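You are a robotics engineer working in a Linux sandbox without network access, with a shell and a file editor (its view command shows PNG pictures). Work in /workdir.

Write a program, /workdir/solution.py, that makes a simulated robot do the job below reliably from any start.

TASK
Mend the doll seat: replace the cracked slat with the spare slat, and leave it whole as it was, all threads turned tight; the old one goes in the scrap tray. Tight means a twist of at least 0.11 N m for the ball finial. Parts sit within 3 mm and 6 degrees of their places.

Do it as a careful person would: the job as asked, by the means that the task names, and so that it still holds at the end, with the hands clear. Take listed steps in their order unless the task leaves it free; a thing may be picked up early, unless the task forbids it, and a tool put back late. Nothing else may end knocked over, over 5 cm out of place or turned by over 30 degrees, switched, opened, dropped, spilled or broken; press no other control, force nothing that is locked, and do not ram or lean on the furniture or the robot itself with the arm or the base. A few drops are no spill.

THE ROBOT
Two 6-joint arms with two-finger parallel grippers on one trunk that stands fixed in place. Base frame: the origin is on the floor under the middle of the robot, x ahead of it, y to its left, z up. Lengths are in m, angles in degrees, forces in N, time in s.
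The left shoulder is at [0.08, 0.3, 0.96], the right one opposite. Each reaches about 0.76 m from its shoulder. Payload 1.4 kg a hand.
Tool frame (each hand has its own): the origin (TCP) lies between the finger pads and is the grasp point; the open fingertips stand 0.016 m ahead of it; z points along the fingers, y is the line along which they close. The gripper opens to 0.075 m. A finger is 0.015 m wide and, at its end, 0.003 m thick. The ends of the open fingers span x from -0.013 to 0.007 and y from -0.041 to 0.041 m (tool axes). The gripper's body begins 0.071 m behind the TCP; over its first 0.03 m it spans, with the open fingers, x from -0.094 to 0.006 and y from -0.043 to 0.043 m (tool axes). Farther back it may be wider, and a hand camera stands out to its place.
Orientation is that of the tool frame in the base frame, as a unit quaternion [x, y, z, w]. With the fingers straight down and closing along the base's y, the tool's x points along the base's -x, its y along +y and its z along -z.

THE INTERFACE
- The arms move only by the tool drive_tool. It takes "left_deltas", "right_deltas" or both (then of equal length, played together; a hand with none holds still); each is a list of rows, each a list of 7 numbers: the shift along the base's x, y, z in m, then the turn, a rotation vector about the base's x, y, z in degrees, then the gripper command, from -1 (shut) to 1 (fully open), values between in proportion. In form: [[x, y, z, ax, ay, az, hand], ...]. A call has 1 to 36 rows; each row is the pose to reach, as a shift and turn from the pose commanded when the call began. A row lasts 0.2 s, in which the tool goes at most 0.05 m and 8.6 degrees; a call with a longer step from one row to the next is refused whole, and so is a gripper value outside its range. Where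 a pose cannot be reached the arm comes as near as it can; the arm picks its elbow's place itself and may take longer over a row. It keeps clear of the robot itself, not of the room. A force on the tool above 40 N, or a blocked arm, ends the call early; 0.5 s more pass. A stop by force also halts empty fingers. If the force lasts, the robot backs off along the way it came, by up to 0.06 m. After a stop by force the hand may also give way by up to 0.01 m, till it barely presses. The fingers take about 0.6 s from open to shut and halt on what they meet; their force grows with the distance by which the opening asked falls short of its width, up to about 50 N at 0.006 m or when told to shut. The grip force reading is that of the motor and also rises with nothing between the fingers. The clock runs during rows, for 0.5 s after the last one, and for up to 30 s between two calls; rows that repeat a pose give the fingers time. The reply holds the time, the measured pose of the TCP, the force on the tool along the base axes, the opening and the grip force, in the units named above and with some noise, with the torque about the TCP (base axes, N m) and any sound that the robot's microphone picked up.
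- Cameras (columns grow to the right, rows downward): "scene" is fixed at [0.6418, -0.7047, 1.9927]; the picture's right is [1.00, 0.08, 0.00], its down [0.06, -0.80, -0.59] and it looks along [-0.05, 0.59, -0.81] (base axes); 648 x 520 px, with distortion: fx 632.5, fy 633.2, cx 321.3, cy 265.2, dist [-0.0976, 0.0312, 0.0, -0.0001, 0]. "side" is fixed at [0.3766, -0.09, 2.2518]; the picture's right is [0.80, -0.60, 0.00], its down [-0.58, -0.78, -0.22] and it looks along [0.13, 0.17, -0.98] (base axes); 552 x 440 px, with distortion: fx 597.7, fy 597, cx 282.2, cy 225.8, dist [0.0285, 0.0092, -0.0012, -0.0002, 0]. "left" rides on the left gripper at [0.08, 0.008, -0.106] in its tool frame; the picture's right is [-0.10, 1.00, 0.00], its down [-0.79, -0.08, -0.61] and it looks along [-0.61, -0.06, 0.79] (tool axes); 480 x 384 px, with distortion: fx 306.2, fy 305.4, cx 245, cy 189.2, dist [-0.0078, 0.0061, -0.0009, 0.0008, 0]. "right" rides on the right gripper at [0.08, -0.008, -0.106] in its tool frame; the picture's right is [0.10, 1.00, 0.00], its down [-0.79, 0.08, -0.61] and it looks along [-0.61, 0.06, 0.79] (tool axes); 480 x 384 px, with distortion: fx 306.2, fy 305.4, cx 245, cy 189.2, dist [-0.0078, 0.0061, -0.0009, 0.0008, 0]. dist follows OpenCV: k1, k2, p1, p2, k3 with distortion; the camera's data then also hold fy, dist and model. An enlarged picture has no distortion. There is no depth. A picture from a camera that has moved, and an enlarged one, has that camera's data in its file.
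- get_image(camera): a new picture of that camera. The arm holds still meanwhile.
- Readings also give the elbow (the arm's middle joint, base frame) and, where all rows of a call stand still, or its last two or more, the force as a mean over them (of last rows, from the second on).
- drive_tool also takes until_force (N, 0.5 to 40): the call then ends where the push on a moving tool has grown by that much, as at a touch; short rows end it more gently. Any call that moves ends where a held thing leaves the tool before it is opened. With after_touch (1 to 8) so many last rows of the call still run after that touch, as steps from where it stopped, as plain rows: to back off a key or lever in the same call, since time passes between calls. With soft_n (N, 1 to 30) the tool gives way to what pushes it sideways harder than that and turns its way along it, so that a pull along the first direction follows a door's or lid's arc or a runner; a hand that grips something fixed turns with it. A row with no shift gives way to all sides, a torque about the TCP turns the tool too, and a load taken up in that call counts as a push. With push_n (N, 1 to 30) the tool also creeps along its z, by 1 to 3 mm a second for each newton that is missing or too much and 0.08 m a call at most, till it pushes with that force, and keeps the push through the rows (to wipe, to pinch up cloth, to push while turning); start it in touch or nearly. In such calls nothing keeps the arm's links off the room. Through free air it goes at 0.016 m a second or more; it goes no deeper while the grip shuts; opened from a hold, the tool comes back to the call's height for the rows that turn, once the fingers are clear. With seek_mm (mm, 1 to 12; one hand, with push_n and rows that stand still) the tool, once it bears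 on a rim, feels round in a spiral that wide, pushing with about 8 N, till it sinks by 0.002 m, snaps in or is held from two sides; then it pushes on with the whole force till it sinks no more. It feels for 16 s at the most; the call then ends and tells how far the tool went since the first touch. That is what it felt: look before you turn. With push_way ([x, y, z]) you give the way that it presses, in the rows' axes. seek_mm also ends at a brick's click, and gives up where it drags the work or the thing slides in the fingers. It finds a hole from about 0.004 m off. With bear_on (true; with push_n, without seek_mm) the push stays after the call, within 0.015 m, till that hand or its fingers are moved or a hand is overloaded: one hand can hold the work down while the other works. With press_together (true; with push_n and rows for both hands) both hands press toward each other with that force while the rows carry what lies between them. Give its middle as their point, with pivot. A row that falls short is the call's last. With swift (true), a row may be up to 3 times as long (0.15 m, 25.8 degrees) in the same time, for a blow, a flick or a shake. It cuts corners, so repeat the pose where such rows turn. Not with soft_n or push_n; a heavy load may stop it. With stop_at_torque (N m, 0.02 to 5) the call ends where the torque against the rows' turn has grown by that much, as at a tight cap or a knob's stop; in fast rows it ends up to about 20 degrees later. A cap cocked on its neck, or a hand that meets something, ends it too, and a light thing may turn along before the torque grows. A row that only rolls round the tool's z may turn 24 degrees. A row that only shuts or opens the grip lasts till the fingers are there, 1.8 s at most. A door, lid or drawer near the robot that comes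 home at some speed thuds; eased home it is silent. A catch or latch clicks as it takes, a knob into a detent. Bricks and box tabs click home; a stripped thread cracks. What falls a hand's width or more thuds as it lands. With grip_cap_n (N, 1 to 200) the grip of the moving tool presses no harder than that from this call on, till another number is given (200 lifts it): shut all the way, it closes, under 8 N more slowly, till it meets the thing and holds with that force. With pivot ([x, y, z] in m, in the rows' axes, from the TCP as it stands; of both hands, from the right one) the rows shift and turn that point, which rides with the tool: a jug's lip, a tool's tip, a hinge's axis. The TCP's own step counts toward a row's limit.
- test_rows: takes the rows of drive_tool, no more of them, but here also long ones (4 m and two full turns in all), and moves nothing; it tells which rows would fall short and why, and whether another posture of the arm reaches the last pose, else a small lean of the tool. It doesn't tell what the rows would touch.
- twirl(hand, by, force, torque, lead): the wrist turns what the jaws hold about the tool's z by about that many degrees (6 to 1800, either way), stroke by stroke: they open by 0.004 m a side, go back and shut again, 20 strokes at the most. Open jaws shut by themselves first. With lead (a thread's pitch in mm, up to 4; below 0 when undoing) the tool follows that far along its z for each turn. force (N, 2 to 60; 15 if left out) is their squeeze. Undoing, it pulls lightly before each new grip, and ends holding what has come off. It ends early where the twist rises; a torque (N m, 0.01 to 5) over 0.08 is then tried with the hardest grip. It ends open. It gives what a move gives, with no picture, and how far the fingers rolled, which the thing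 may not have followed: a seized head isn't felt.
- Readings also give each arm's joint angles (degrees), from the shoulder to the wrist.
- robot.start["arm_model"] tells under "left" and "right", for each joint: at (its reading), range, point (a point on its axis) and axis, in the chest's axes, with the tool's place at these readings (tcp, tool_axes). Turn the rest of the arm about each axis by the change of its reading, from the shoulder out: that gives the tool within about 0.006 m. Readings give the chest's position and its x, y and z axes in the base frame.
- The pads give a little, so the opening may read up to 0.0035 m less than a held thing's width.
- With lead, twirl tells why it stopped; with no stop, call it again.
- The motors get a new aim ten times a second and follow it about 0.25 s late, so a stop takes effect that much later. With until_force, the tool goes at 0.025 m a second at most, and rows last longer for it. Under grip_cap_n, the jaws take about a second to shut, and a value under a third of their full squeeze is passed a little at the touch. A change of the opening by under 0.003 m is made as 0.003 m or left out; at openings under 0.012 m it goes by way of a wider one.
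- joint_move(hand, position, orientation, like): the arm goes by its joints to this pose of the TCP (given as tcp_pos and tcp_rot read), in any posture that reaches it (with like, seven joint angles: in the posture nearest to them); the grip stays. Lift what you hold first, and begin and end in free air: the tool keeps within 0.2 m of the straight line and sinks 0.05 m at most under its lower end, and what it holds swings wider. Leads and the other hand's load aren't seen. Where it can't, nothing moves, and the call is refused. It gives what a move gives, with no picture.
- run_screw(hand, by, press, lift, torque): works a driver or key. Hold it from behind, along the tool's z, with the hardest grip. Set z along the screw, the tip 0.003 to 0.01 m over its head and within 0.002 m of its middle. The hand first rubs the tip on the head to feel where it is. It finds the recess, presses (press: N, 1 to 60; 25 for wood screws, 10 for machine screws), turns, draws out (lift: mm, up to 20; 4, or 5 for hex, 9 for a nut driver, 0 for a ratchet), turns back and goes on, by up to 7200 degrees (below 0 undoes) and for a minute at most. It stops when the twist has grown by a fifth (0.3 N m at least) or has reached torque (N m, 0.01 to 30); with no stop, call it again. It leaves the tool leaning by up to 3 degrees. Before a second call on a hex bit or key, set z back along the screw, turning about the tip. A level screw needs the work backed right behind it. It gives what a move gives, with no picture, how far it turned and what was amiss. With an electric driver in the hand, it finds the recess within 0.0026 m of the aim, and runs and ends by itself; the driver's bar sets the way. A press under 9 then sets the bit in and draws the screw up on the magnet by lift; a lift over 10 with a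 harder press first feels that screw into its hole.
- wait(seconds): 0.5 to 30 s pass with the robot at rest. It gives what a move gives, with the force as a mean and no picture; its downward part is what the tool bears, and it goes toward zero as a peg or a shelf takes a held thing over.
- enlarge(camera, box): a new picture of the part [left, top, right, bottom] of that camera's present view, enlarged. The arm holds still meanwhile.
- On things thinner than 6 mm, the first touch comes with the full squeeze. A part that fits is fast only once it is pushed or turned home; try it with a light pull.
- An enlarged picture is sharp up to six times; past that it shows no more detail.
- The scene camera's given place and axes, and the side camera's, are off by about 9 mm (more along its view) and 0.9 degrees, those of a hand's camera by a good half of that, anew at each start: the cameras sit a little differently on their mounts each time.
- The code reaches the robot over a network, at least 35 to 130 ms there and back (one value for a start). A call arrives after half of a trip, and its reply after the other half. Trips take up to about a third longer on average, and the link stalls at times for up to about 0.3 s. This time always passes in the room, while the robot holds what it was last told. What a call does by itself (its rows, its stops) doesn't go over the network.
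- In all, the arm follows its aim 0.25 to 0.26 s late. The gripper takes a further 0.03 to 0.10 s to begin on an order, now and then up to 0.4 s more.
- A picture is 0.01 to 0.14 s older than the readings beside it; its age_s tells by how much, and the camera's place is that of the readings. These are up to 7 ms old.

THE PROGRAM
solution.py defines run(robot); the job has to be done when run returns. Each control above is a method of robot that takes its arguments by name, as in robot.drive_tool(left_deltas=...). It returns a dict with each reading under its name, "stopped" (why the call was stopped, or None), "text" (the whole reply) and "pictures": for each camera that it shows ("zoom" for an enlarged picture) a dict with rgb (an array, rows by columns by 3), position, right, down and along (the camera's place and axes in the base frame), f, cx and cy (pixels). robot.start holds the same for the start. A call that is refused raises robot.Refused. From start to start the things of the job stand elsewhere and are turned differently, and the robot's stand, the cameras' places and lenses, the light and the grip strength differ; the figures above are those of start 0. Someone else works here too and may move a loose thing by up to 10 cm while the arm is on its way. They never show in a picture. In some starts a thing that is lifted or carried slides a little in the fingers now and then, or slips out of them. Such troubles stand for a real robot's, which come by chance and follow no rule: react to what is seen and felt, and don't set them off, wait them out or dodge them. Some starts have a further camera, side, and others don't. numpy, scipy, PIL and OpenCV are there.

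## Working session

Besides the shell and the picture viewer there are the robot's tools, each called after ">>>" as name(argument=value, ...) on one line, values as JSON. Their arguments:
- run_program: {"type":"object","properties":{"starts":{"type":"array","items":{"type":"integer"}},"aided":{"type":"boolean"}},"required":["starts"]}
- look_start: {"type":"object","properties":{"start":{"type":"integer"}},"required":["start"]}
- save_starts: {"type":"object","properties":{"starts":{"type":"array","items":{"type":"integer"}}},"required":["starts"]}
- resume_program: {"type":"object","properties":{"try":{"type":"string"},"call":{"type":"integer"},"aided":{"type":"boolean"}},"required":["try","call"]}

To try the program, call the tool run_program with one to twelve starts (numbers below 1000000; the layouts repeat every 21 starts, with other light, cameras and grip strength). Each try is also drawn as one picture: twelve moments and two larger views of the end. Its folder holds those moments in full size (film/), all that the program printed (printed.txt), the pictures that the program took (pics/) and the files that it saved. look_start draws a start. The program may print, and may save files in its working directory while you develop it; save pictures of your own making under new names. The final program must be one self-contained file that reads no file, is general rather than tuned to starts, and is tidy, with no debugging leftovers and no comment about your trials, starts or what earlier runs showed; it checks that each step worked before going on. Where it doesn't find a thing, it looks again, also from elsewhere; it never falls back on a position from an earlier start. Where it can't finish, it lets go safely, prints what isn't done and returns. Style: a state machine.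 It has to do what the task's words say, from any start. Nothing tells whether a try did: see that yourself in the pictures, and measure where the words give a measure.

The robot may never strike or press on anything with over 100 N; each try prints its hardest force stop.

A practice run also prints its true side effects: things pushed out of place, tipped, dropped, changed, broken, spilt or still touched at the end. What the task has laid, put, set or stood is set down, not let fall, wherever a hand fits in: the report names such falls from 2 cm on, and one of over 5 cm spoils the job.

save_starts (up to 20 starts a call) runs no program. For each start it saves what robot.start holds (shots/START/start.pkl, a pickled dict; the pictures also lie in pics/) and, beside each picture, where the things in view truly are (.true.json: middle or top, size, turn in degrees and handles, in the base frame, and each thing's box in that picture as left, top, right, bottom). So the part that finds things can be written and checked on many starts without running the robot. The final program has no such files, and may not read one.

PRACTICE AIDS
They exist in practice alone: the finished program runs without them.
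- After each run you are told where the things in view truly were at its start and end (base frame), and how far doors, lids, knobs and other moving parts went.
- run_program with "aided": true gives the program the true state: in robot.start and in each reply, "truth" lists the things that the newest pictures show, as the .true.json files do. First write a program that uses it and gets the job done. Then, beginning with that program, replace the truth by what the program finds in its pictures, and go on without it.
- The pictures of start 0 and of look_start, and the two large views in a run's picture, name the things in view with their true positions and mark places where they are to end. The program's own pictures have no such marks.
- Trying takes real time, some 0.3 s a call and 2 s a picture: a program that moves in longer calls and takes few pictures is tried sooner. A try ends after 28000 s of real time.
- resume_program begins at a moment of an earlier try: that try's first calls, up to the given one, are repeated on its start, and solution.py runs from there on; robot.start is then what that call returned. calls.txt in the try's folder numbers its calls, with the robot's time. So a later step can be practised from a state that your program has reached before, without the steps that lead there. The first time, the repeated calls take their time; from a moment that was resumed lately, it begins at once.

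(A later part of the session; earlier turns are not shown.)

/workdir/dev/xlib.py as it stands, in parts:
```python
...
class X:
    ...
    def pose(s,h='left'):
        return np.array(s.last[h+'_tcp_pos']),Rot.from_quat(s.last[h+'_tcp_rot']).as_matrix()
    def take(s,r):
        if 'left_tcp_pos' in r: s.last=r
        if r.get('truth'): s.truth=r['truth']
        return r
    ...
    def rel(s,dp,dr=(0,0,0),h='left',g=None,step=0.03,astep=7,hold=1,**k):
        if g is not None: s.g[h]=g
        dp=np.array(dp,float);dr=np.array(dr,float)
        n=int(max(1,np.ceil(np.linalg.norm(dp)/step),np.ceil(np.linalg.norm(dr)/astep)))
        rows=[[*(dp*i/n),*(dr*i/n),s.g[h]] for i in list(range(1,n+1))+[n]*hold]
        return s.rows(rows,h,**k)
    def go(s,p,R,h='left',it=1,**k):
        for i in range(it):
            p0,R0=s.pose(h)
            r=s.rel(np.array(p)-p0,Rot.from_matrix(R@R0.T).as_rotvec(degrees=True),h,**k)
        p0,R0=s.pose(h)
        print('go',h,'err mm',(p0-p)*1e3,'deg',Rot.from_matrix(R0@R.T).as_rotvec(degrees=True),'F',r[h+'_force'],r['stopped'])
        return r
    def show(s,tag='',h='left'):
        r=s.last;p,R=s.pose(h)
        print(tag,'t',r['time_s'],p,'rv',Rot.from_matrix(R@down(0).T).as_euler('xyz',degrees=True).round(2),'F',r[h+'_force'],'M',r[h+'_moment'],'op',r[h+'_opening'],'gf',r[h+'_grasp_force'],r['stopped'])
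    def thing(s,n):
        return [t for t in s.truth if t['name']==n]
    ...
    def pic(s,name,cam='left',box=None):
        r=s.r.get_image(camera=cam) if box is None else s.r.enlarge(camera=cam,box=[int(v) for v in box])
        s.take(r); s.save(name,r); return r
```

```bash
cd /workdir/runs/004_start7; head -75 printed.txt | cut -c1-220; cat > /workdir/dev/mont.py <<'E'
import sys,cv2,numpy as np
def mont(files,out,cols=3,scale=1.0,label=True):
    ims=[]
    for f in files:
        im=cv2.imread(f) if isinstance(f,str) else f
        if scale!=1: im=cv2.resize(im,None,fx=scale,fy=scale,interpolation=cv2.INTER_AREA if scale<1 else cv2.INTER_CUBIC)
        if label and isinstance(f,str): cv2.putText(im,f.split('/')[-1][:-4],(4,16),0,0.55,(0,255,255),1)
        ims.append(im)
    H=max(i.shape[0] for i in ims);W=max(i.shape[1] for i in ims)
    ims=[cv2.copyMakeBorder(i,0,H-i.shape[0],0,W-i.shape[1],0) for i in ims]
    cols=min(cols,len(ims))
    while len(ims)%cols: ims.append(np.zeros_like(ims[0]))
    cv2.imwrite(out,np.vstack([np.hstack(ims[i:i+cols]) for i in range(0,len(ims),cols)]))
if __name__=='__main__':
    mont(sys.argv[3:],'/workdir/v/a.png',int(sys.argv[1]),float(sys.argv[2]))
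E
python3 /workdir/dev/mont.py 3 1 a?.png; ls pics | wc -l
```

```text
go left err mm [  3.6   0.5 -13.3] deg [ 0.0096  0.8019 -0.008 ] F [1.7, -1.0, -3.7] None
0.8688623905181885 ['stopped', 'text', 'time_s', 'left_tcp_pos', 'left_tcp_rot', 'left_force', 'left_moment', 'left_opening', 'left_grasp_force', 'left_joint angles', 'left_elbow', 'right_tcp_pos', 'right_tcp_rot', 'righ
time_s: 1.6
left_tcp_pos: [0.4029, 0.2947, 0.9867]
left_tcp_rot: [0.012, 1.0, -0.01, 0.002]
left_force: [1.7, -1.0, -3.7]
left_moment: [0.01, -0.14, 0.02]
left_opening: 0.075
left_grasp_force: 0.0
left_joint angles: [0.4, 26.1, 0.0, 70.9, 82.9, 88.9, -0.9]
left_elbow: [0.1959, 0.299, 1.1969]
right_tcp_pos: [0.3982, -0.3031, 0.8834]
right_tcp_rot: [-0.007, 1.0, -0.007, 0.004]
right_force: [-0.3, -0.2, -0.1]
right_moment: [-0.01, 0.0, -0.01]
right_opening: 0.075
right_grasp_force: 0.2
right_joint angles: [0.0, 26.6, 0.0, 93.8, 59.1, 90.8, -0.8]
right_elbow: [0.1981, -0.3, 1.1959]
left joints allow a turn about the tool's z of: [120.0, -120.0]
chest position: [0.0001, 0.0001, 0.9599]
chest axes: [[1.0, 0.0, 0.0], [0.0, 1.0, 0.0], [0.0, 0.0, 1.0]]
go left err mm [-49.  126.4 -11.2] deg [-1.7705 -2.5225 11.4901] F [-9.8, 1.6, -5.2] None
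 t 2.5 [0.414  0.2604 1.0088] rv [-1.24 -2.81 -5.48] F [-9.8, 1.6, -5.2] M [-0.07, -0.12, -0.07] op 0.075 gf 0.1 None
go left err mm [-47.9 119.2 -12.7] deg [-1.719  -2.1809 10.9181] F [-10.7, 1.7, -6.3] None
go left err mm [-47.1 110.4 -12.4] deg [-1.7518 -2.4065 10.1167] F [-12.2, 1.7, -6.5] None
go left err mm [-46.  106.8 -13.3] deg [-1.8653 -2.3895 10.1167] F [-11.3, 2.6, -6.4] None
go left err mm [-44.8 103.2 -13.5] deg [-1.8817 -2.5022  9.7734] F [-11.7, 2.6, -6.5] None
0.6505062580108643 ['stopped', 'text', 'taken', 'truth', 'pictures'] taken
go left err mm [-34.1  72.7  23.5] deg [-1.6653 -1.8372  6.5583] F [-12.3, 4.7, -6.9] None
 t 9.1 [0.4294 0.2066 0.9939] rv [ -1.06  -2.28 -10.42] F [-11.6, 3.2, -4.7] M [-0.1, -0.05, -0.11] op 0.0156 gf 0.2 None
 t 10.7 [0.4291 0.2066 0.9939] rv [ -1.06  -2.28 -10.31] F [-10.3, 3.5, -5.6] M [-0.11, -0.05, -0.08] op 0.0 gf 34.3 None
0 1 t 11.6 [0.4304 0.2062 0.9945] rv [ -1.04  -2.51 -10.3 ] F [-12.4, 3.5, -6.4] M [-0.18, -0.08, -0.05] op 0.0 gf 34.1 None
0 1 t 12.4 [0.4304 0.2062 0.9945] rv [ -1.04  -2.51 -10.3 ] F [-12.7, 4.3, -7.3] M [-0.16, -0.12, -0.08] op 0.0 gf 34.7 None
0 1 t 13.2 [0.4317 0.2061 0.9938] rv [ -1.04  -2.51 -10.3 ] F [-11.1, 3.8, -4.8] M [-0.14, -0.05, -0.11] op 0.0 gf 34.8 None
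0 1 t 13.9 [0.432  0.206  0.9935] rv [ -1.04  -2.51 -10.3 ] F [-12.2, 4.7, -6.0] M [-0.16, -0.02, -0.07] op 0.0 gf 34.3 None
0 1 t 14.7 [0.4321 0.206  0.9935] rv [ -1.04  -2.51 -10.3 ] F [-12.7, 4.0, -6.3] M [-0.12, -0.03, -0.09] op 0.0 gf 34.3 None
0 1 t 15.5 [0.4339 0.2056 0.9932] rv [ -1.02  -2.74 -10.3 ] F [-12.9, 3.6, -6.6] M [-0.12, -0.11, -0.05] op 0.0 gf 34.5 None
0 1 t 16.3 [0.4356 0.2052 0.9926] rv [ -1.01  -2.85 -10.3 ] F [-9.4, 2.3, -4.1] M [-0.13, -0.05, -0.07] op 0.0 gf 34.3 None
0 1 t 17.1 [0.4358 0.2051 0.9927] rv [ -1.13  -2.75 -10.3 ] F [-10.6, 2.4, -4.7] M [-0.07, -0.05, -0.02] op 0.0 gf 34.5 None
0 -1 t 17.9 [0.4357 0.2051 0.9927] rv [ -1.13  -2.75 -10.3 ] F [-8.6, 2.2, -4.1] M [-0.08, -0.02, -0.06] op 0.0 gf 35.0 None
0 -1 t 18.6 [0.4357 0.2051 0.9926] rv [ -1.13  -2.75 -10.3 ] F [-5.0, 2.0, -0.9] M [-0.09, -0.07, -0.08] op 0.0 gf 34.7 None
0 -1 t 19.4 [0.4357 0.2051 0.9926] rv [ -1.13  -2.75 -10.3 ] F [-4.3, 0.9, -2.7] M [-0.12, -0.01, -0.07] op 0.0 gf 34.5 None
0 -1 t 20.2 [0.4356 0.2052 0.9926] rv [ -1.14  -2.75 -10.19] F [-0.3, 0.6, 0.0] M [-0.1, 0.03, -0.05] op 0.0 gf 34.4 None
0 -1 t 20.9 [0.4355 0.2049 0.9926] rv [ -1.12  -2.86 -10.3 ] F [1.4, 1.0, 2.1] M [-0.08, -0.02, -0.05] op 0.0 gf 34.5 None
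0 -1 t 21.7 [0.4352 0.2049 0.9924] rv [ -1.01  -2.85 -10.3 ] F [5.5, -0.9, 4.2] M [-0.09, -0.01, -0.05] op 0.0 gf 34.2 None
0 -1 t 22.5 [0.4351 0.2049 0.9923] rv [ -1.01  -2.85 -10.3 ] F [5.4, -1.1, 3.7] M [-0.08, 0.01, -0.07] op 0.0 gf 34.7 None
0 -1 t 23.4 [0.434  0.2051 0.9911] rv [ -1.05  -2.4  -10.3 ] F [4.5, -1.4, 2.2] M [-0.04, -0.02, -0.05] op 0.0 gf 34.4 None
1 1 t 24.1 [0.434  0.2054 0.991 ] rv [ -1.05  -2.4  -10.3 ] F [2.9, -0.4, 1.2] M [-0.07, -0.02, -0.03] op 0.0 gf 34.7 None
1 1 t 24.9 [0.434  0.2064 0.9912] rv [ -1.05  -2.39 -10.19] F [3.5, -1.2, 1.7] M [-0.09, -0.03, -0.05] op 0.0 gf 34.5 None
1 1 t 25.7 [0.434  0.2068 0.9911] rv [ -1.05  -2.39 -10.08] F [6.2, -1.1, 3.6] M [-0.07, -0.07, -0.07] op 0.0 gf 34.0 None
1 1 t 26.4 [0.4342 0.2069 0.9909] rv [ -1.05  -2.39 -10.08] F [7.3, -1.2, 4.1] M [-0.07, -0.03, -0.04] op 0.0 gf 34.0 None
1 1 t 27.2 [0.4341 0.2073 0.9907] rv [-0.95 -2.27 -9.97] F [6.0, -1.7, 3.5] M [-0.12, 0.0, 0.0] op 0.0 gf 34.5 None
1 1 t 28.0 [0.4335 0.2076 0.99  ] rv [-0.96 -2.15 -9.97] F [6.6, -2.1, 3.7] M [-0.09, 0.01, 0.03] op 0.0 gf 34.3 None
1 1 t 28.8 [0.4335 0.2078 0.99  ] rv [-0.96 -2.15 -9.97] F [6.8, -2.5, 3.1] M [-0.05, -0.02, 0.03] op 0.0 gf 34.2 None
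1 1 t 29.5 [0.4335 0.2079 0.9899] rv [-0.96 -2.15 -9.97] F [7.3, -2.3, 4.1] M [-0.07, 0.01, 0.06] op 0.0 gf 34.5 None
1 -1 t 30.3 [0.4332 0.2081 0.9896] rv [-0.97 -2.04 -9.97] F [7.4, -1.6, 4.3] M [-0.09, -0.04, 0.02] op 0.0 gf 34.5 None
1 -1 t 31.1 [0.433  0.2081 0.9895] rv [-0.97 -2.04 -9.97] F [6.6, -1.4, 2.9] M [-0.07, -0.01, -0.01] op 0.0 gf 34.4 None
1 -1 t 31.9 [0.4329 0.2081 0.9894] rv [-0.97 -2.04 -9.97] F [6.7, -1.6, 4.4] M [-0.06, 0.0, 0.01] op 0.0 gf 34.8 None
1 -1 t 32.6 [0.4327 0.2075 0.9894] rv [ -0.97  -2.04 -10.08] F [4.0, -1.0, 1.6] M [-0.05, -0.01, -0.03] op 0.0 gf 34.4 None
1 -1 t 33.4 [0.4326 0.2071 0.9894] rv [ -0.97  -2.04 -10.08] F [4.1, -0.5, 1.7] M [-0.06, -0.02, -0.04] op 0.0 gf 34.8 None
1 -1 t 34.2 [0.4326 0.2069 0.9896] rv [ -0.97  -2.04 -10.08] F [4.1, -1.3, 2.6] M [-0.07, -0.02, -0.06] op 0.0 gf 34.7 None
1 -1 t 34.9 [0.4327 0.2062 0.9894] rv [ -0.98  -1.93 -10.2 ] F [1.0, 0.5, 0.0] M [-0.04, 0.0, -0.05] op 0.0 gf 34.3 None
1 -1 t 35.7 [0.4327 0.2061 0.9894] rv [ -0.98  -1.93 -10.2 ] F [0.1, 0.7, 0.1] M [-0.11, -0.03, -0.08] op 0.0 gf 34.8 None
2 1 t 36.5 [0.4326 0.2061 0.9895] rv [ -0.98  -1.93 -10.2 ] F [-1.3, 1.2, -1.4] M [-0.08, -0.03, -0.03] op 0.0 gf 34.5 None
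2 1 t 37.2 [0.4325 0.2059 0.9895] rv [ -0.98  -1.93 -10.2 ] F [-2.9, 2.1, -1.6] M [-0.05, -0.08, -0.1] op 0.0 gf 34.5 None
2 1 t 38.0 [0.4325 0.206  0.9895] rv [ -0.98  -1.93 -10.2 ] F [0.2, 0.3, -0.5] M [-0.09, -0.07, -0.01] op 0.0 gf 34.7 None
2 1 t 38.8 [0.4325 0.206  0.9896] rv [ -0.98  -1.93 -10.2 ] F [-2.3, 1.9, -1.4] M [-0.1, -0.12, -0.03] op 0.0 gf 34.8 None
2 1 t 39.5 [0.4325 0.2059 0.9896] rv [ -0.85  -2.03 -10.2 ] F [5.5, -0.1, 2.3] M [-0.11, 0.01, -0.09] op 0.0 gf 34.1 None
2 1 t 40.3 [0.4325 0.2059 0.9896] rv [ -0.85  -2.03 -10.2 ] F [2.4, -0.6, 0.4] M [-0.11, -0.08, -0.08] op 0.0 gf 34.8 None
2 1 t 41.1 [0.4325 0.2058 0.9896] rv [ -0.85  -2.03 -10.2 ] F [4.1, 0.2, 1.4] M [-0.08, 0.01, -0.08] op 0.0 gf 34.5 None
2 1 t 41.9 [0.4324 0.2058 0.9897] rv [ -0.85  -2.03 -10.2 ] F [1.2, 0.4, -1.6] M [-0.12, -0.06, -0.08] op 0.0 gf 34.2 None
2 -1 t 42.6 [0.4324 0.2057 0.9897] rv [ -0.85  -2.03 -10.2 ] F [2.8, -0.1, -0.3] M [-0.1, -0.03, -0.1] op 0.0 gf 34.6 None
2 -1 t 43.4 [0.4324 0.2057 0.9897] rv [ -0.85  -2.03 -10.2 ] F [3.0, 0.4, 0.5] M [-0.14, -0.02, -0.09] op 0.0 gf 34.3 None
2 -1 t 44.2 [0.4324 0.2057 0.9897] rv [ -0.85  -2.03 -10.2 ] F [6.2, -0.7, 2.2] M [-0.09, -0.02, -0.08] op 0.0 gf 34.8 None
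18
```

View /workdir/v/a.png

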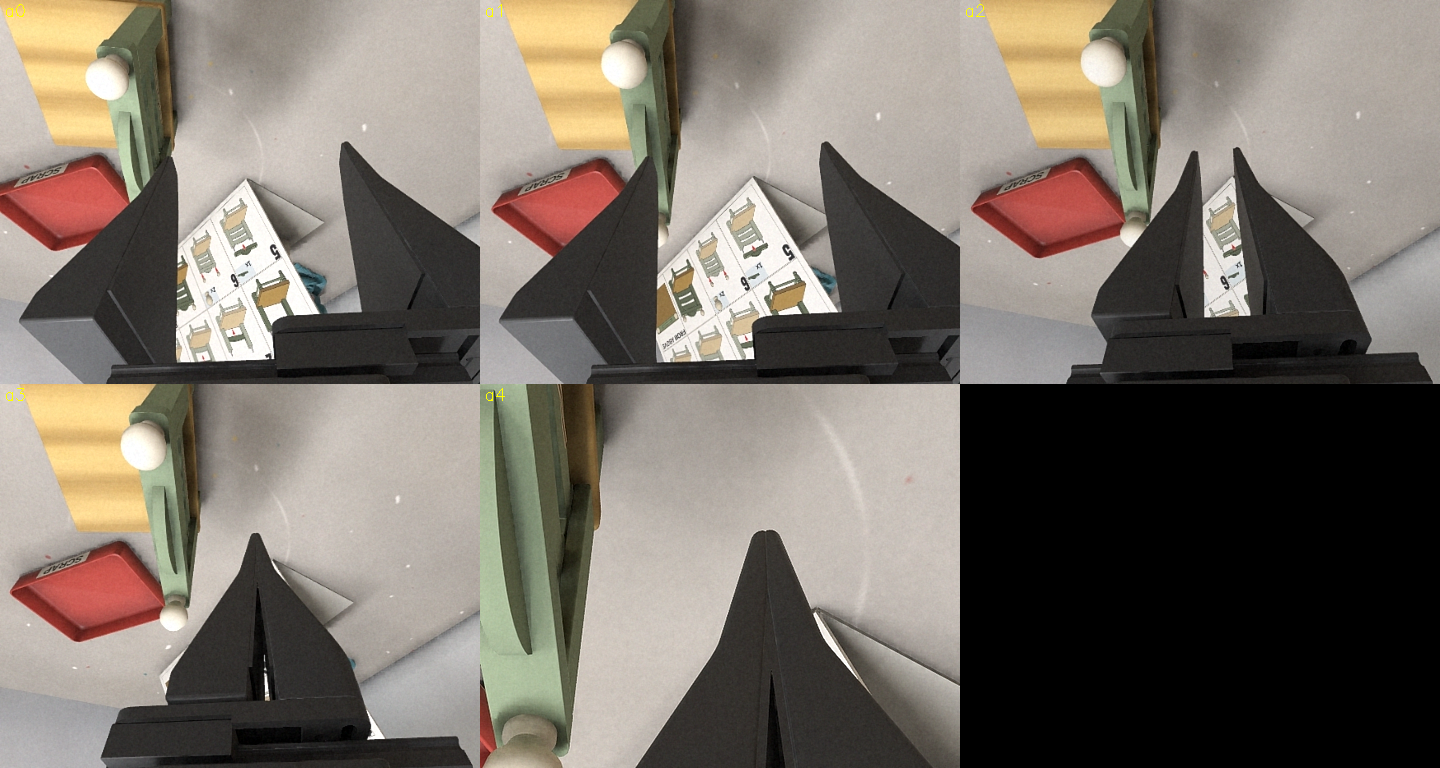

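```bash
cd /workdir/dev; cat > kin.py <<'E'
import numpy as np, pickle, json
from scipy.spatial.transform import Rotation as Rot
np.set_printoptions(precision=4,suppress=True,linewidth=200)
J=[0,1,3,4,5,6]
def rotv(v):
    a=np.linalg.norm(v)
    if a<1e-12: return np.eye(3)
    k=np.array([[0,-v[2],v[1]],[v[2],0,-v[0]],[-v[1],v[0],0]])/a
    return np.eye(3)+np.sin(a)*k+(1-np.cos(a))*k@k
class Kin:
    def __init__(s,start,h):
        m=start['arm_model'][h]; c=np.array(start['chest position'])
        s.q0=np.radians(m['at'])[J]; s.rng=np.radians(m['range'])[J]; s.pt=np.array(m['point'])[J]+c; s.ax=np.array(m['axis'])[J]
        s.ax/=np.linalg.norm(s.ax,axis=1)[:,None]
        s.tcp=np.array(m['tcp'])+c; s.R=Rot.from_matrix(np.array(m['tool_axes']).T).as_matrix()
    def fk(s,q):
        R=np.eye(3);t=np.zeros(3);A=[];P=[]
        for i in range(6):
            A.append(R@s.ax[i]);P.append(R@s.pt[i]+t)
            Ri=rotv(s.ax[i]*(q[i]-s.q0[i])); t=t+R@(s.pt[i]-Ri@s.pt[i]); R=R@Ri
        p=R@s.tcp+t;A=np.array(A);P=np.array(P)
        return p,R@s.R,np.vstack([np.cross(A,p-P).T,A.T])
    def ik(s,p,R,q=None):
        q=s.q0.copy() if q is None else q.copy()
        for i in range(60):
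            p0,R0,Jm=s.fk(q)
            e=np.r_[p-p0,Rot.from_matrix(R@R0.T).as_rotvec()]
            if np.linalg.norm(e)<1e-6: return q,True
            d=np.linalg.solve(Jm.T@Jm+1e-6*np.eye(6),Jm.T@e); q+=d*min(1,0.3/np.abs(d).max())
        return q,False
    def margin(s,q): return np.degrees(np.minimum(q-s.rng[:,0],s.rng[:,1]-q))
def down(yaw,pitch=0,roll=0):
    return Rot.from_euler('z',yaw,degrees=True).as_matrix()@Rot.from_euler('yx',[-pitch,roll],degrees=True).as_matrix()@np.diag([-1.,1,-1])
def load(s):
    d=pickle.load(open(f'/workdir/shots/{s}/start.pkl','rb')); T={}
    import glob
    for f in glob.glob(f'/workdir/shots/{s}/pics/*.true.json'):
        for t in json.load(open(f))['things']:
            L=T.setdefault(t['name'],[])
            if not any(u.get('centre')==t.get('centre') for u in L): L.append(t)
    return d,T
E
cat > reach.py <<'E'
from kin import *
d,T=load(0);K=Kin(d,'left')
p,R,_=K.fk(np.radians([0.4, 26.1, 70.9, 82.9, 88.9, -0.9]));print(p,Rot.from_matrix(R).as_quat())
def minpitch(K,p,yaw,mar=4):
    for pit in range(0,61,2):
        q,ok=K.ik(np.array(p),down(yaw,pit))
        if ok and K.margin(q).min()>mar: return pit
    return -1
for s in range(21):
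    d,T=load(s);K=Kin(d,'left')
    r=T['top rail'][0];c=np.array(r['centre']);yaw=r['yaw']
    az=lambda p:np.degrees(np.arctan2(p[1]-0.3,p[0]-0.06));rad=lambda p:np.hypot(p[1]-0.3,p[0]-0.06)
    o=f"{s:2d} r {rad(c):.3f} rel yaw {yaw-az(c):4.0f} pitch rail {minpitch(K,[c[0],c[1],0.945],yaw):2d} flipped {minpitch(K,[c[0],c[1],0.945],yaw+180):2d}"
    for f in T['ball finial']:
        c=f['centre'];o+=f" | fin r {rad(c):.3f} {minpitch(K,[c[0],c[1],0.945],az(c)):2d} {minpitch(K,[c[0],c[1],0.945],az(c)+45):2d}"
    r=T['spare slat'][0];c=np.array(r['centre']);yaw=r['yaw']
    q,ok=K.ik(c+[0,0,0.005],down(yaw));q2,ok2=K.ik(c+[0,0,0.005],down(yaw+180),np.radians([0,10,120,50,90,-100]))
    o+=f" | spare r {rad(c):.3f} rel {yaw-az(c):4.0f} {ok} {np.degrees(q).round()} {ok2} {np.degrees(q2).round()}"
    r=T['scrap tray'][0];c=np.array(r['centre']);o+=f" | tray r {rad(c):.3f} {minpitch(K,[c[0],c[1],0.76],az(c))}"
    print(o)
E
python3 reach.py
```

```text
[0.4032 0.2951 0.9865] [ 0.0114  0.9999 -0.0096  0.0009]
 0 r 0.420 rel yaw   34 pitch rail  2 flipped -1 | fin r 0.363  0  0 | fin r 0.482 12 14 | spare r 0.150 rel  -80 True [ -2.   9. 161.  11.  90. -65.] True [ -34.    6.  164.   10.   90. -277.] | tray r 0.737 -1
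 1 r 0.467 rel yaw  -29 pitch rail 10 flipped -1 | fin r 0.406  0  0 | fin r 0.532 22 28 | spare r 0.173 rel  -29 True [ 15.  16. 149.  14.  90. -23.] True [   0.    4.  167.    9.   90. -218.] | tray r 0.750 -1
 2 r 0.451 rel yaw   -0 pitch rail  8 flipped -1 | fin r 0.379  0  0 | fin r 0.523 20 24 | spare r 0.231 rel  -85 True [-21.  20. 143.  17.  90. -74.] True [ -43.   19.  145.   16.   90. -276.] | tray r 0.710 56
 3 r 0.434 rel yaw    2 pitch rail  4 flipped -1 | fin r 0.361  0  0 | fin r 0.505 16 20 | spare r 0.231 rel  -37 True [  8.  24. 136.  20.  90. -32.] True [  -5.   14.  153.   13.   90. -225.] | tray r 0.828 -1
 4 r 0.415 rel yaw   25 pitch rail  2 flipped -1 | fin r 0.352  0  0 | fin r 0.481 12 14 | spare r 0.140 rel  -32 True [ 13.  11. 157.  12.  90. -24.] True [  -7.   -3.  174.    9.   90. -224.] | tray r 0.714 58
 5 r 0.375 rel yaw    9 pitch rail  0 flipped -1 | fin r 0.304  0  0 | fin r 0.447  6  6 | spare r 0.150 rel  -60 True [  7.  11. 158.  11.  90. -47.] True [ -22.    3.  168.    9.   90. -256.] | tray r 0.668 44
 6 r 0.425 rel yaw   13 pitch rail  4 flipped -1 | fin r 0.355  0  0 | fin r 0.496 14 18 | spare r 0.224 rel -100 True [-27.  17. 147.  15.  90. -88.] True [ -49.   19.  144.   17.   90. -290.] | tray r 0.702 54
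 7 r 0.436 rel yaw    5 pitch rail  4 flipped -1 | fin r 0.364  0  0 | fin r 0.508 18 20 | spare r 0.141 rel  -71 True [ -3.   8. 161.  10.  90. -56.] True [ -36.    3.  168.    9.   90. -269.] | tray r 0.707 56
 8 r 0.375 rel yaw   24 pitch rail  0 flipped -1 | fin r 0.311  0  0 | fin r 0.443  6  6 | spare r 0.158 rel  -54 True [  4.  12. 155.  12.  90. -43.] True [ -22.    4.  167.    9.   90. -249.] | tray r 0.685 48
 9 r 0.402 rel yaw   18 pitch rail  0 flipped -1 | fin r 0.335  0  0 | fin r 0.471 10 12 | spare r 0.138 rel  -23 True [ 15.  11. 157.  12.  90. -17.] True [  -1.   -4.  175.    9.   90. -213.] | tray r 0.722 -1
10 r 0.443 rel yaw  -52 pitch rail  6 flipped -1 | fin r 0.402  0  0 | fin r 0.491 14 16 | spare r 0.165 rel  -79 True [-17.  11. 157.  12.  90. -65.] True [ -47.    9.  161.   11.   90. -275.] | tray r 0.710 58
11 r 0.446 rel yaw  -43 pitch rail  6 flipped -1 | fin r 0.397  0  0 | fin r 0.502 16 18 | spare r 0.169 rel  -82 True [-14.  11. 157.  12.  90. -68.] True [ -43.    9.  160.   11.   90. -277.] | tray r 0.691 50Traceback (most recent call last):
  File "/workdir/dev/reach.py", line 19, in <module>
    r=T['scrap tray'][0];c=np.array(r['centre']);o+=f" | tray r {rad(c):.3f} {minpitch(K,[c[0],c[1],0.76],az(c))}"
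      ~^^^^^^^^^^^^^^
KeyError: 'scrap tray'
```

```bash
cd /workdir/dev; grep -o '"name": "[a-z ]*"' ../shots/12/pics/*.true.json | sort | uniq -c | head -30; sed -i "s/r=T\['scrap tray'\]\[0\];c=np.array(r\['centre'\])/r=T.get('scrap tray',[dict(centre=[.7,-.1,.7])])[0];c=np.array(r['centre'])/" reach.py; python3 reach.py | tail -9; python3 - <<'E'
import pickle,cv2,numpy as np
from mont import mont
ims=[]
for s in [0,1,5,8,12,17,19,20]:
    d=pickle.load(open(f'../shots/{s}/start.pkl','rb'))
    im=d['pictures']['side']['rgb'][:,:,::-1].copy();cv2.putText(im,str(s),(10,30),0,1,(0,255,255),2);ims.append(im)
mont(ims,'../v/a.png',4,0.9)
E
```

```text
      2 ../shots/12/pics/000_left.true.json:"name": "back slat"
      2 ../shots/12/pics/000_left.true.json:"name": "ball finial"
      1 ../shots/12/pics/000_left.true.json:"name": "cracked slat"
      1 ../shots/12/pics/000_left.true.json:"name": "doll seat frame"
      1 ../shots/12/pics/000_left.true.json:"name": "scrap"
      1 ../shots/12/pics/000_left.true.json:"name": "slat stand"
      1 ../shots/12/pics/000_left.true.json:"name": "spare slat"
      1 ../shots/12/pics/000_left.true.json:"name": "top rail"
      2 ../shots/12/pics/000_right.true.json:"name": "back slat"
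      2 ../shots/12/pics/000_right.true.json:"name": "ball finial"
      1 ../shots/12/pics/000_right.true.json:"name": "cracked slat"
      1 ../shots/12/pics/000_right.true.json:"name": "doll seat frame"
      1 ../shots/12/pics/000_right.true.json:"name": "scrap"
      1 ../shots/12/pics/000_right.true.json:"name": "slat stand"
      1 ../shots/12/pics/000_right.true.json:"name": "spare slat"
      1 ../shots/12/pics/000_right.true.json:"name": "top rail"
      2 ../shots/12/pics/000_scene.true.json:"name": "back slat"
      2 ../shots/12/pics/000_scene.true.json:"name": "ball finial"
      1 ../shots/12/pics/000_scene.true.json:"name": "cracked slat"
      1 ../shots/12/pics/000_scene.true.json:"name": "doll seat frame"
      1 ../shots/12/pics/000_scene.true.json:"name": "scrap"
      1 ../shots/12/pics/000_scene.true.json:"name": "slat stand"
      1 ../shots/12/pics/000_scene.true.json:"name": "spare slat"
      1 ../shots/12/pics/000_scene.true.json:"name": "top rail"
      2 ../shots/12/pics/000_side.true.json:"name": "back slat"
      2 ../shots/12/pics/000_side.true.json:"name": "ball finial"
      1 ../shots/12/pics/000_side.true.json:"name": "cracked slat"
      1 ../shots/12/pics/000_side.true.json:"name": "doll seat frame"
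      1 ../shots/12/pics/000_side.true.json:"name": "scrap"
      1 ../shots/12/pics/000_side.true.json:"name": "slat stand"
12 r 0.479 rel yaw  -51 pitch rail 14 flipped -1 | fin r 0.437  6  4 | fin r 0.528 22 26 | spare r 0.274 rel  -82 True [-15.  26. 132.  22.  90. -73.] True [ -33.   25.  135.   20.   90. -271.] | tray r 0.755 -1
13 r 0.429 rel yaw  -44 pitch rail  2 flipped -1 | fin r 0.379  0  0 | fin r 0.483 12 14 | spare r 0.150 rel  -63 True [ 10.  10. 158.  11.  90. -50.] True [ -20.    4.  167.    9.   90. -260.] | tray r 0.728 -1
14 r 0.470 rel yaw  -65 pitch rail 14 flipped -1 | fin r 0.445  6  6 | fin r 0.504 16 20 | spare r 0.220 rel  -78 True [ -7.  19. 145.  16.  90. -68.] True [ -29.   17.  149.   15.   90. -270.] | tray r 0.749 -1
15 r 0.449 rel yaw    8 pitch rail  6 flipped -1 | fin r 0.378  0  0 | fin r 0.520 20 24 | spare r 0.215 rel  -48 True [ 11.  21. 141.  18.  90. -41.] True [  -6.   13.  155.   12.   90. -238.] | tray r 0.839 -1
16 r 0.457 rel yaw  -41 pitch rail  8 flipped -1 | fin r 0.405  0  0 | fin r 0.513 18 22 | spare r 0.160 rel  -38 True [  8.  14. 153.  13.  90. -30.] True [ -12.    2.  169.    9.   90. -230.] | tray r 0.789 -1
17 r 0.467 rel yaw  -87 pitch rail -1 flipped -1 | fin r 0.468 10 10 | fin r 0.476 12 12 | spare r 0.214 rel  -92 True [-34.  17. 148.  15.  90. -80.] True [ -57.   17.  148.   15.   90. -283.] | tray r 0.659 42
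18 r 0.349 rel yaw   45 pitch rail  0 flipped -1 | fin r 0.302  0  0 | fin r 0.402  0  0 | spare r 0.141 rel  -42 True [ 16.  11. 158.  11.  90. -32.] True [  -9.   -1.  172.    9.   90. -237.] | tray r 0.668 44
19 r 0.446 rel yaw    3 pitch rail  6 flipped -1 | fin r 0.374  0  0 | fin r 0.518 20 22 | spare r 0.212 rel -106 True [-31.  15. 151.  14.  90. -94.] True [ -53.   18.  146.   16.   90. -296.] | tray r 0.629 34
20 r 0.481 rel yaw  -77 pitch rail 30 flipped -1 | fin r 0.470 10 12 | fin r 0.502 16 18 | spare r 0.263 rel  -63 True [ -6.  27. 131.  22.  90. -55.] True [ -23.   21.  141.   18.   90. -252.] | tray r 0.742 -1
```

View /workdir/v/a.png

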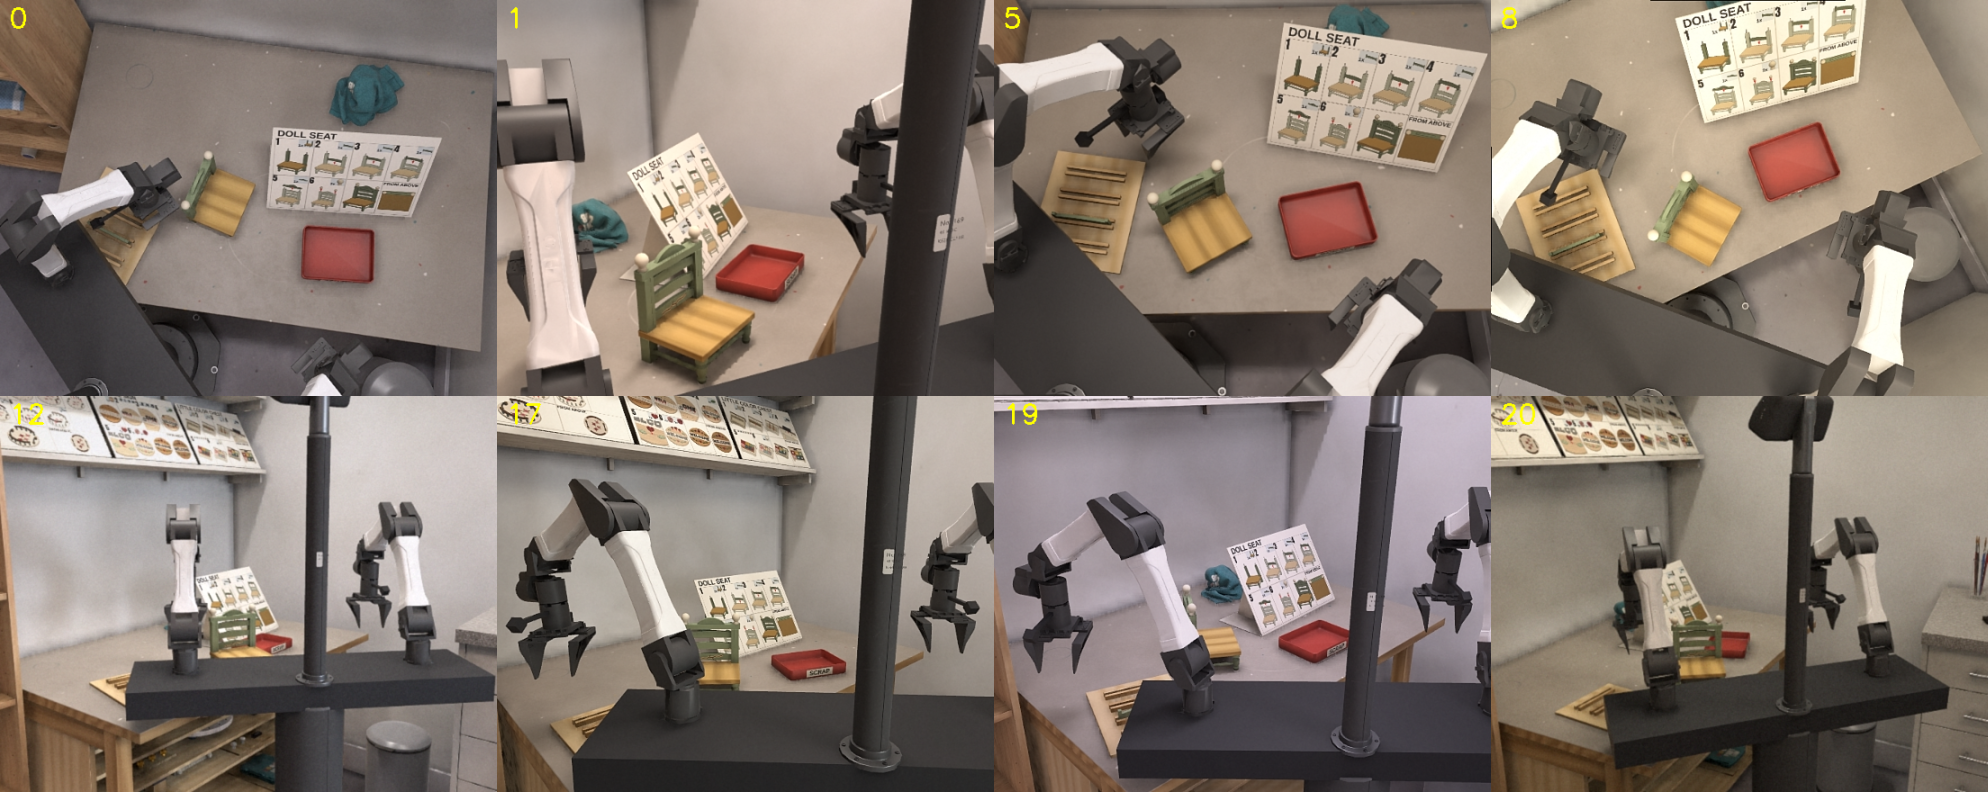

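```bash
cd /workdir/dev; cat >> xlib.py <<'E'
def proj(p,P):
    P=np.atleast_2d(P)-p['position']; x=P@p['right']/(P@p['along']); y=P@p['down']/(P@p['along'])
    if 'dist' in p:
        k1,k2,p1,p2,k3=p['dist'];r2=x*x+y*y;f=1+k1*r2+k2*r2*r2+k3*r2**3
        x,y=x*f+2*p1*x*y+p2*(r2+2*x*x),y*f+p1*(r2+2*y*y)+2*p2*x*y
    return np.c_[x*p['f']+p['cx'],y*p.get('fy',p['f'])+p['cy']]
def zoom(x,name,P,half=54,cam='scene'):
    p=x.r.start['pictures'][cam];u,v=proj(p,np.array(P,float))[0];h,w=p['rgb'].shape[:2];hv=half*h/w
    u=np.clip(u,half,w-half);v=np.clip(v,hv,h-hv)
    return x.pic(name,cam,[u-half,v-hv,u+half,v+hv])
def tr(x,*names):
    for n in names:
        for t in x.thing(n): print('   ',n,t['centre'],'yaw',t['yaw'],'tilt',t['tilt'])
E
cat > e2.py <<'E'
def run(robot):
    x=X(robot)
    t=x.thing('top rail')[0]; c=np.array(t['centre']); yaw=t['yaw']
    f=sorted([np.array(t['centre']) for t in x.thing('ball finial')],key=lambda p:np.hypot(p[0]-.06,p[1]-.3))[0]
    az=np.degrees(np.arctan2(f[1]-.3,f[0]-.06))
    p,R=x.pose()
    x.go([0.33,p[1],0.98],R)
    x.go([f[0],f[1],0.975],down(az),it=3)
    x.pic('a0'); print(proj(x.last['pictures']['left'] if x.last['pictures'] else x.pic('a0')['pictures']['left'],f+[0,0,.003]))
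    x.go([f[0],f[1],0.922],down(az),it=3,g=0.3)
    x.pic('a1'); zoom(x,'a2',f); tr(x,'ball finial','doll seat frame')
    x.rel([0,0,0],g=-1,hold=3,grip_cap_n=15); x.show()
    x.pic('a3'); zoom(x,'a4',f); tr(x,'ball finial','doll seat frame')
    for i in range(6):
        r=x.take(robot.twirl(hand='left',by=-360,force=25,lead=-1.5)); print(r['text'].split('time_s')[0],r['text'].split('chest axes')[1][50:]); x.show()
        zoom(x,f'b{i}',f); tr(x,'ball finial','doll seat frame')
        if r['left_grasp_force']>5: break
E
cat xlib.py e2.py > ../solution.py
```

```text
(no output)
```

>>> run_program(starts=[18], aided=true)

```text
start 18: the program ran to its end; ended at 80 s after 16 calls; force stops 0; side effects: dc crest is still touched; dc finial0 is still touched; picture: runs/005_start18/film.png
truly, at the start (base frame, m): doll seat frame middle [0.388, 0.084, 0.815], turned 18.0 degrees; spare slat middle [0.2, 0.285, 0.746], turned -48.0 degrees; back slat middle [0.37, 0.14, 0.835], turned 18.0 degrees; back slat middle [0.37, 0.14, 0.869], turned 18.0 degrees; top rail middle [0.37, 0.14, 0.903], turned 18.0 degrees; ball finial middle [0.301, 0.118, 0.916], turned 18.0 degrees; ball finial middle [0.438, 0.162, 0.916], turned 18.0 degrees; cracked slat middle [0.37, 0.14, 0.801], turned 18.0 degrees; scrap top [0.585, -0.113, 0.724], turned -55.0 degrees; slat stand middle [0.222, 0.305, 0.73], turned -48.0 degrees; scrap tray middle [0.585, -0.113, 0.737], turned -55.0 degrees
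truly, at the end (base frame, m): doll seat frame middle [0.397, 0.143, 0.819], turned 63.0 degrees; spare slat middle [0.2, 0.285, 0.746], turned -48.0 degrees; back slat middle [0.344, 0.17, 0.837], turned 63.0 degrees; back slat middle [0.343, 0.17, 0.871], turned 63.0 degrees; top rail middle [0.341, 0.17, 0.904], turned 63.0 degrees; ball finial middle [0.308, 0.106, 0.916], turned 70.0 degrees; ball finial middle [0.373, 0.234, 0.919], turned 63.0 degrees; cracked slat middle [0.346, 0.17, 0.803], turned 63.0 degrees; scrap top [0.585, -0.113, 0.724], turned -55.0 degrees; slat stand middle [0.222, 0.305, 0.73], turned -48.0 degrees; scrap tray middle [0.585, -0.113, 0.737], turned -55.0 degrees
go left err mm [ 5.9  0.3 -3.3] deg [-0.0027 -0.6874  0.0007] F [3.5, 0.2, 0.5] None
go left err mm [-1.4 -1.8  0.8] deg [-0.3261  0.1093  0.081 ] F [-8.2, 4.8, -4.7] None
[[249.9165 124.251 ]]
go left err mm [ 0.5  0.4 -4.7] deg [0.5073 0.0716 0.2259] F [1.8, -2.4, 0.2] None
    ball finial [0.301, 0.118, 0.916] yaw 18.0 tilt 0
    ball finial [0.438, 0.162, 0.916] yaw 18.0 tilt 0
    doll seat frame [0.388, 0.084, 0.815] yaw 18.0 tilt 0
 t 12.1 [0.3029 0.1206 0.9179] rv [  0.83   0.4  -36.98] F [1.0, -2.1, 0.3] M [0.07, 0.02, 0.09] op 0.0228 gf 14.5 None
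    ball finial [0.299, 0.116, 0.916] yaw 19.0 tilt 0
    ball finial [0.435, 0.163, 0.916] yaw 19.0 tilt 0
    doll seat frame [0.386, 0.083, 0.815] yaw 19.0 tilt 0
 0]]
fingers rolled: -44.0
strokes: 2
stopped: the grip shut on nothing
 t 79.5 [0.3084 0.1172 0.9131] rv [-4.05 -0.09 87.33] F [2.1, 0.1, 4.0] M [0.0, 0.06, -0.04] op 0.0231 gf 26.0 the grip shut on nothing
    ball finial [0.308, 0.106, 0.916] yaw 70.0 tilt 3
    ball finial [0.373, 0.234, 0.919] yaw 63.0 tilt 2
    doll seat frame [0.397, 0.143, 0.819] yaw 63.0 tilt 2
```

```bash
cd /workdir/runs/005_start18; cat calls.txt | cut -c1-150; python3 /workdir/dev/mont.py 3 1 a?.png b0.png
```

```text
1 1.6 s drive_tool
2 3.7 s drive_tool
3 4.7 s drive_tool
4 5.6 s drive_tool
5 5.7 s get_image
6 5.7 s get_image
7 6.9 s drive_tool
8 7.9 s drive_tool
9 8.8 s drive_tool
10 8.8 s get_image
11 8.9 s enlarge
12 12.1 s drive_tool
13 12.1 s get_image
14 12.2 s enlarge
15 79.5 s twirl
16 79.5 s enlarge
```

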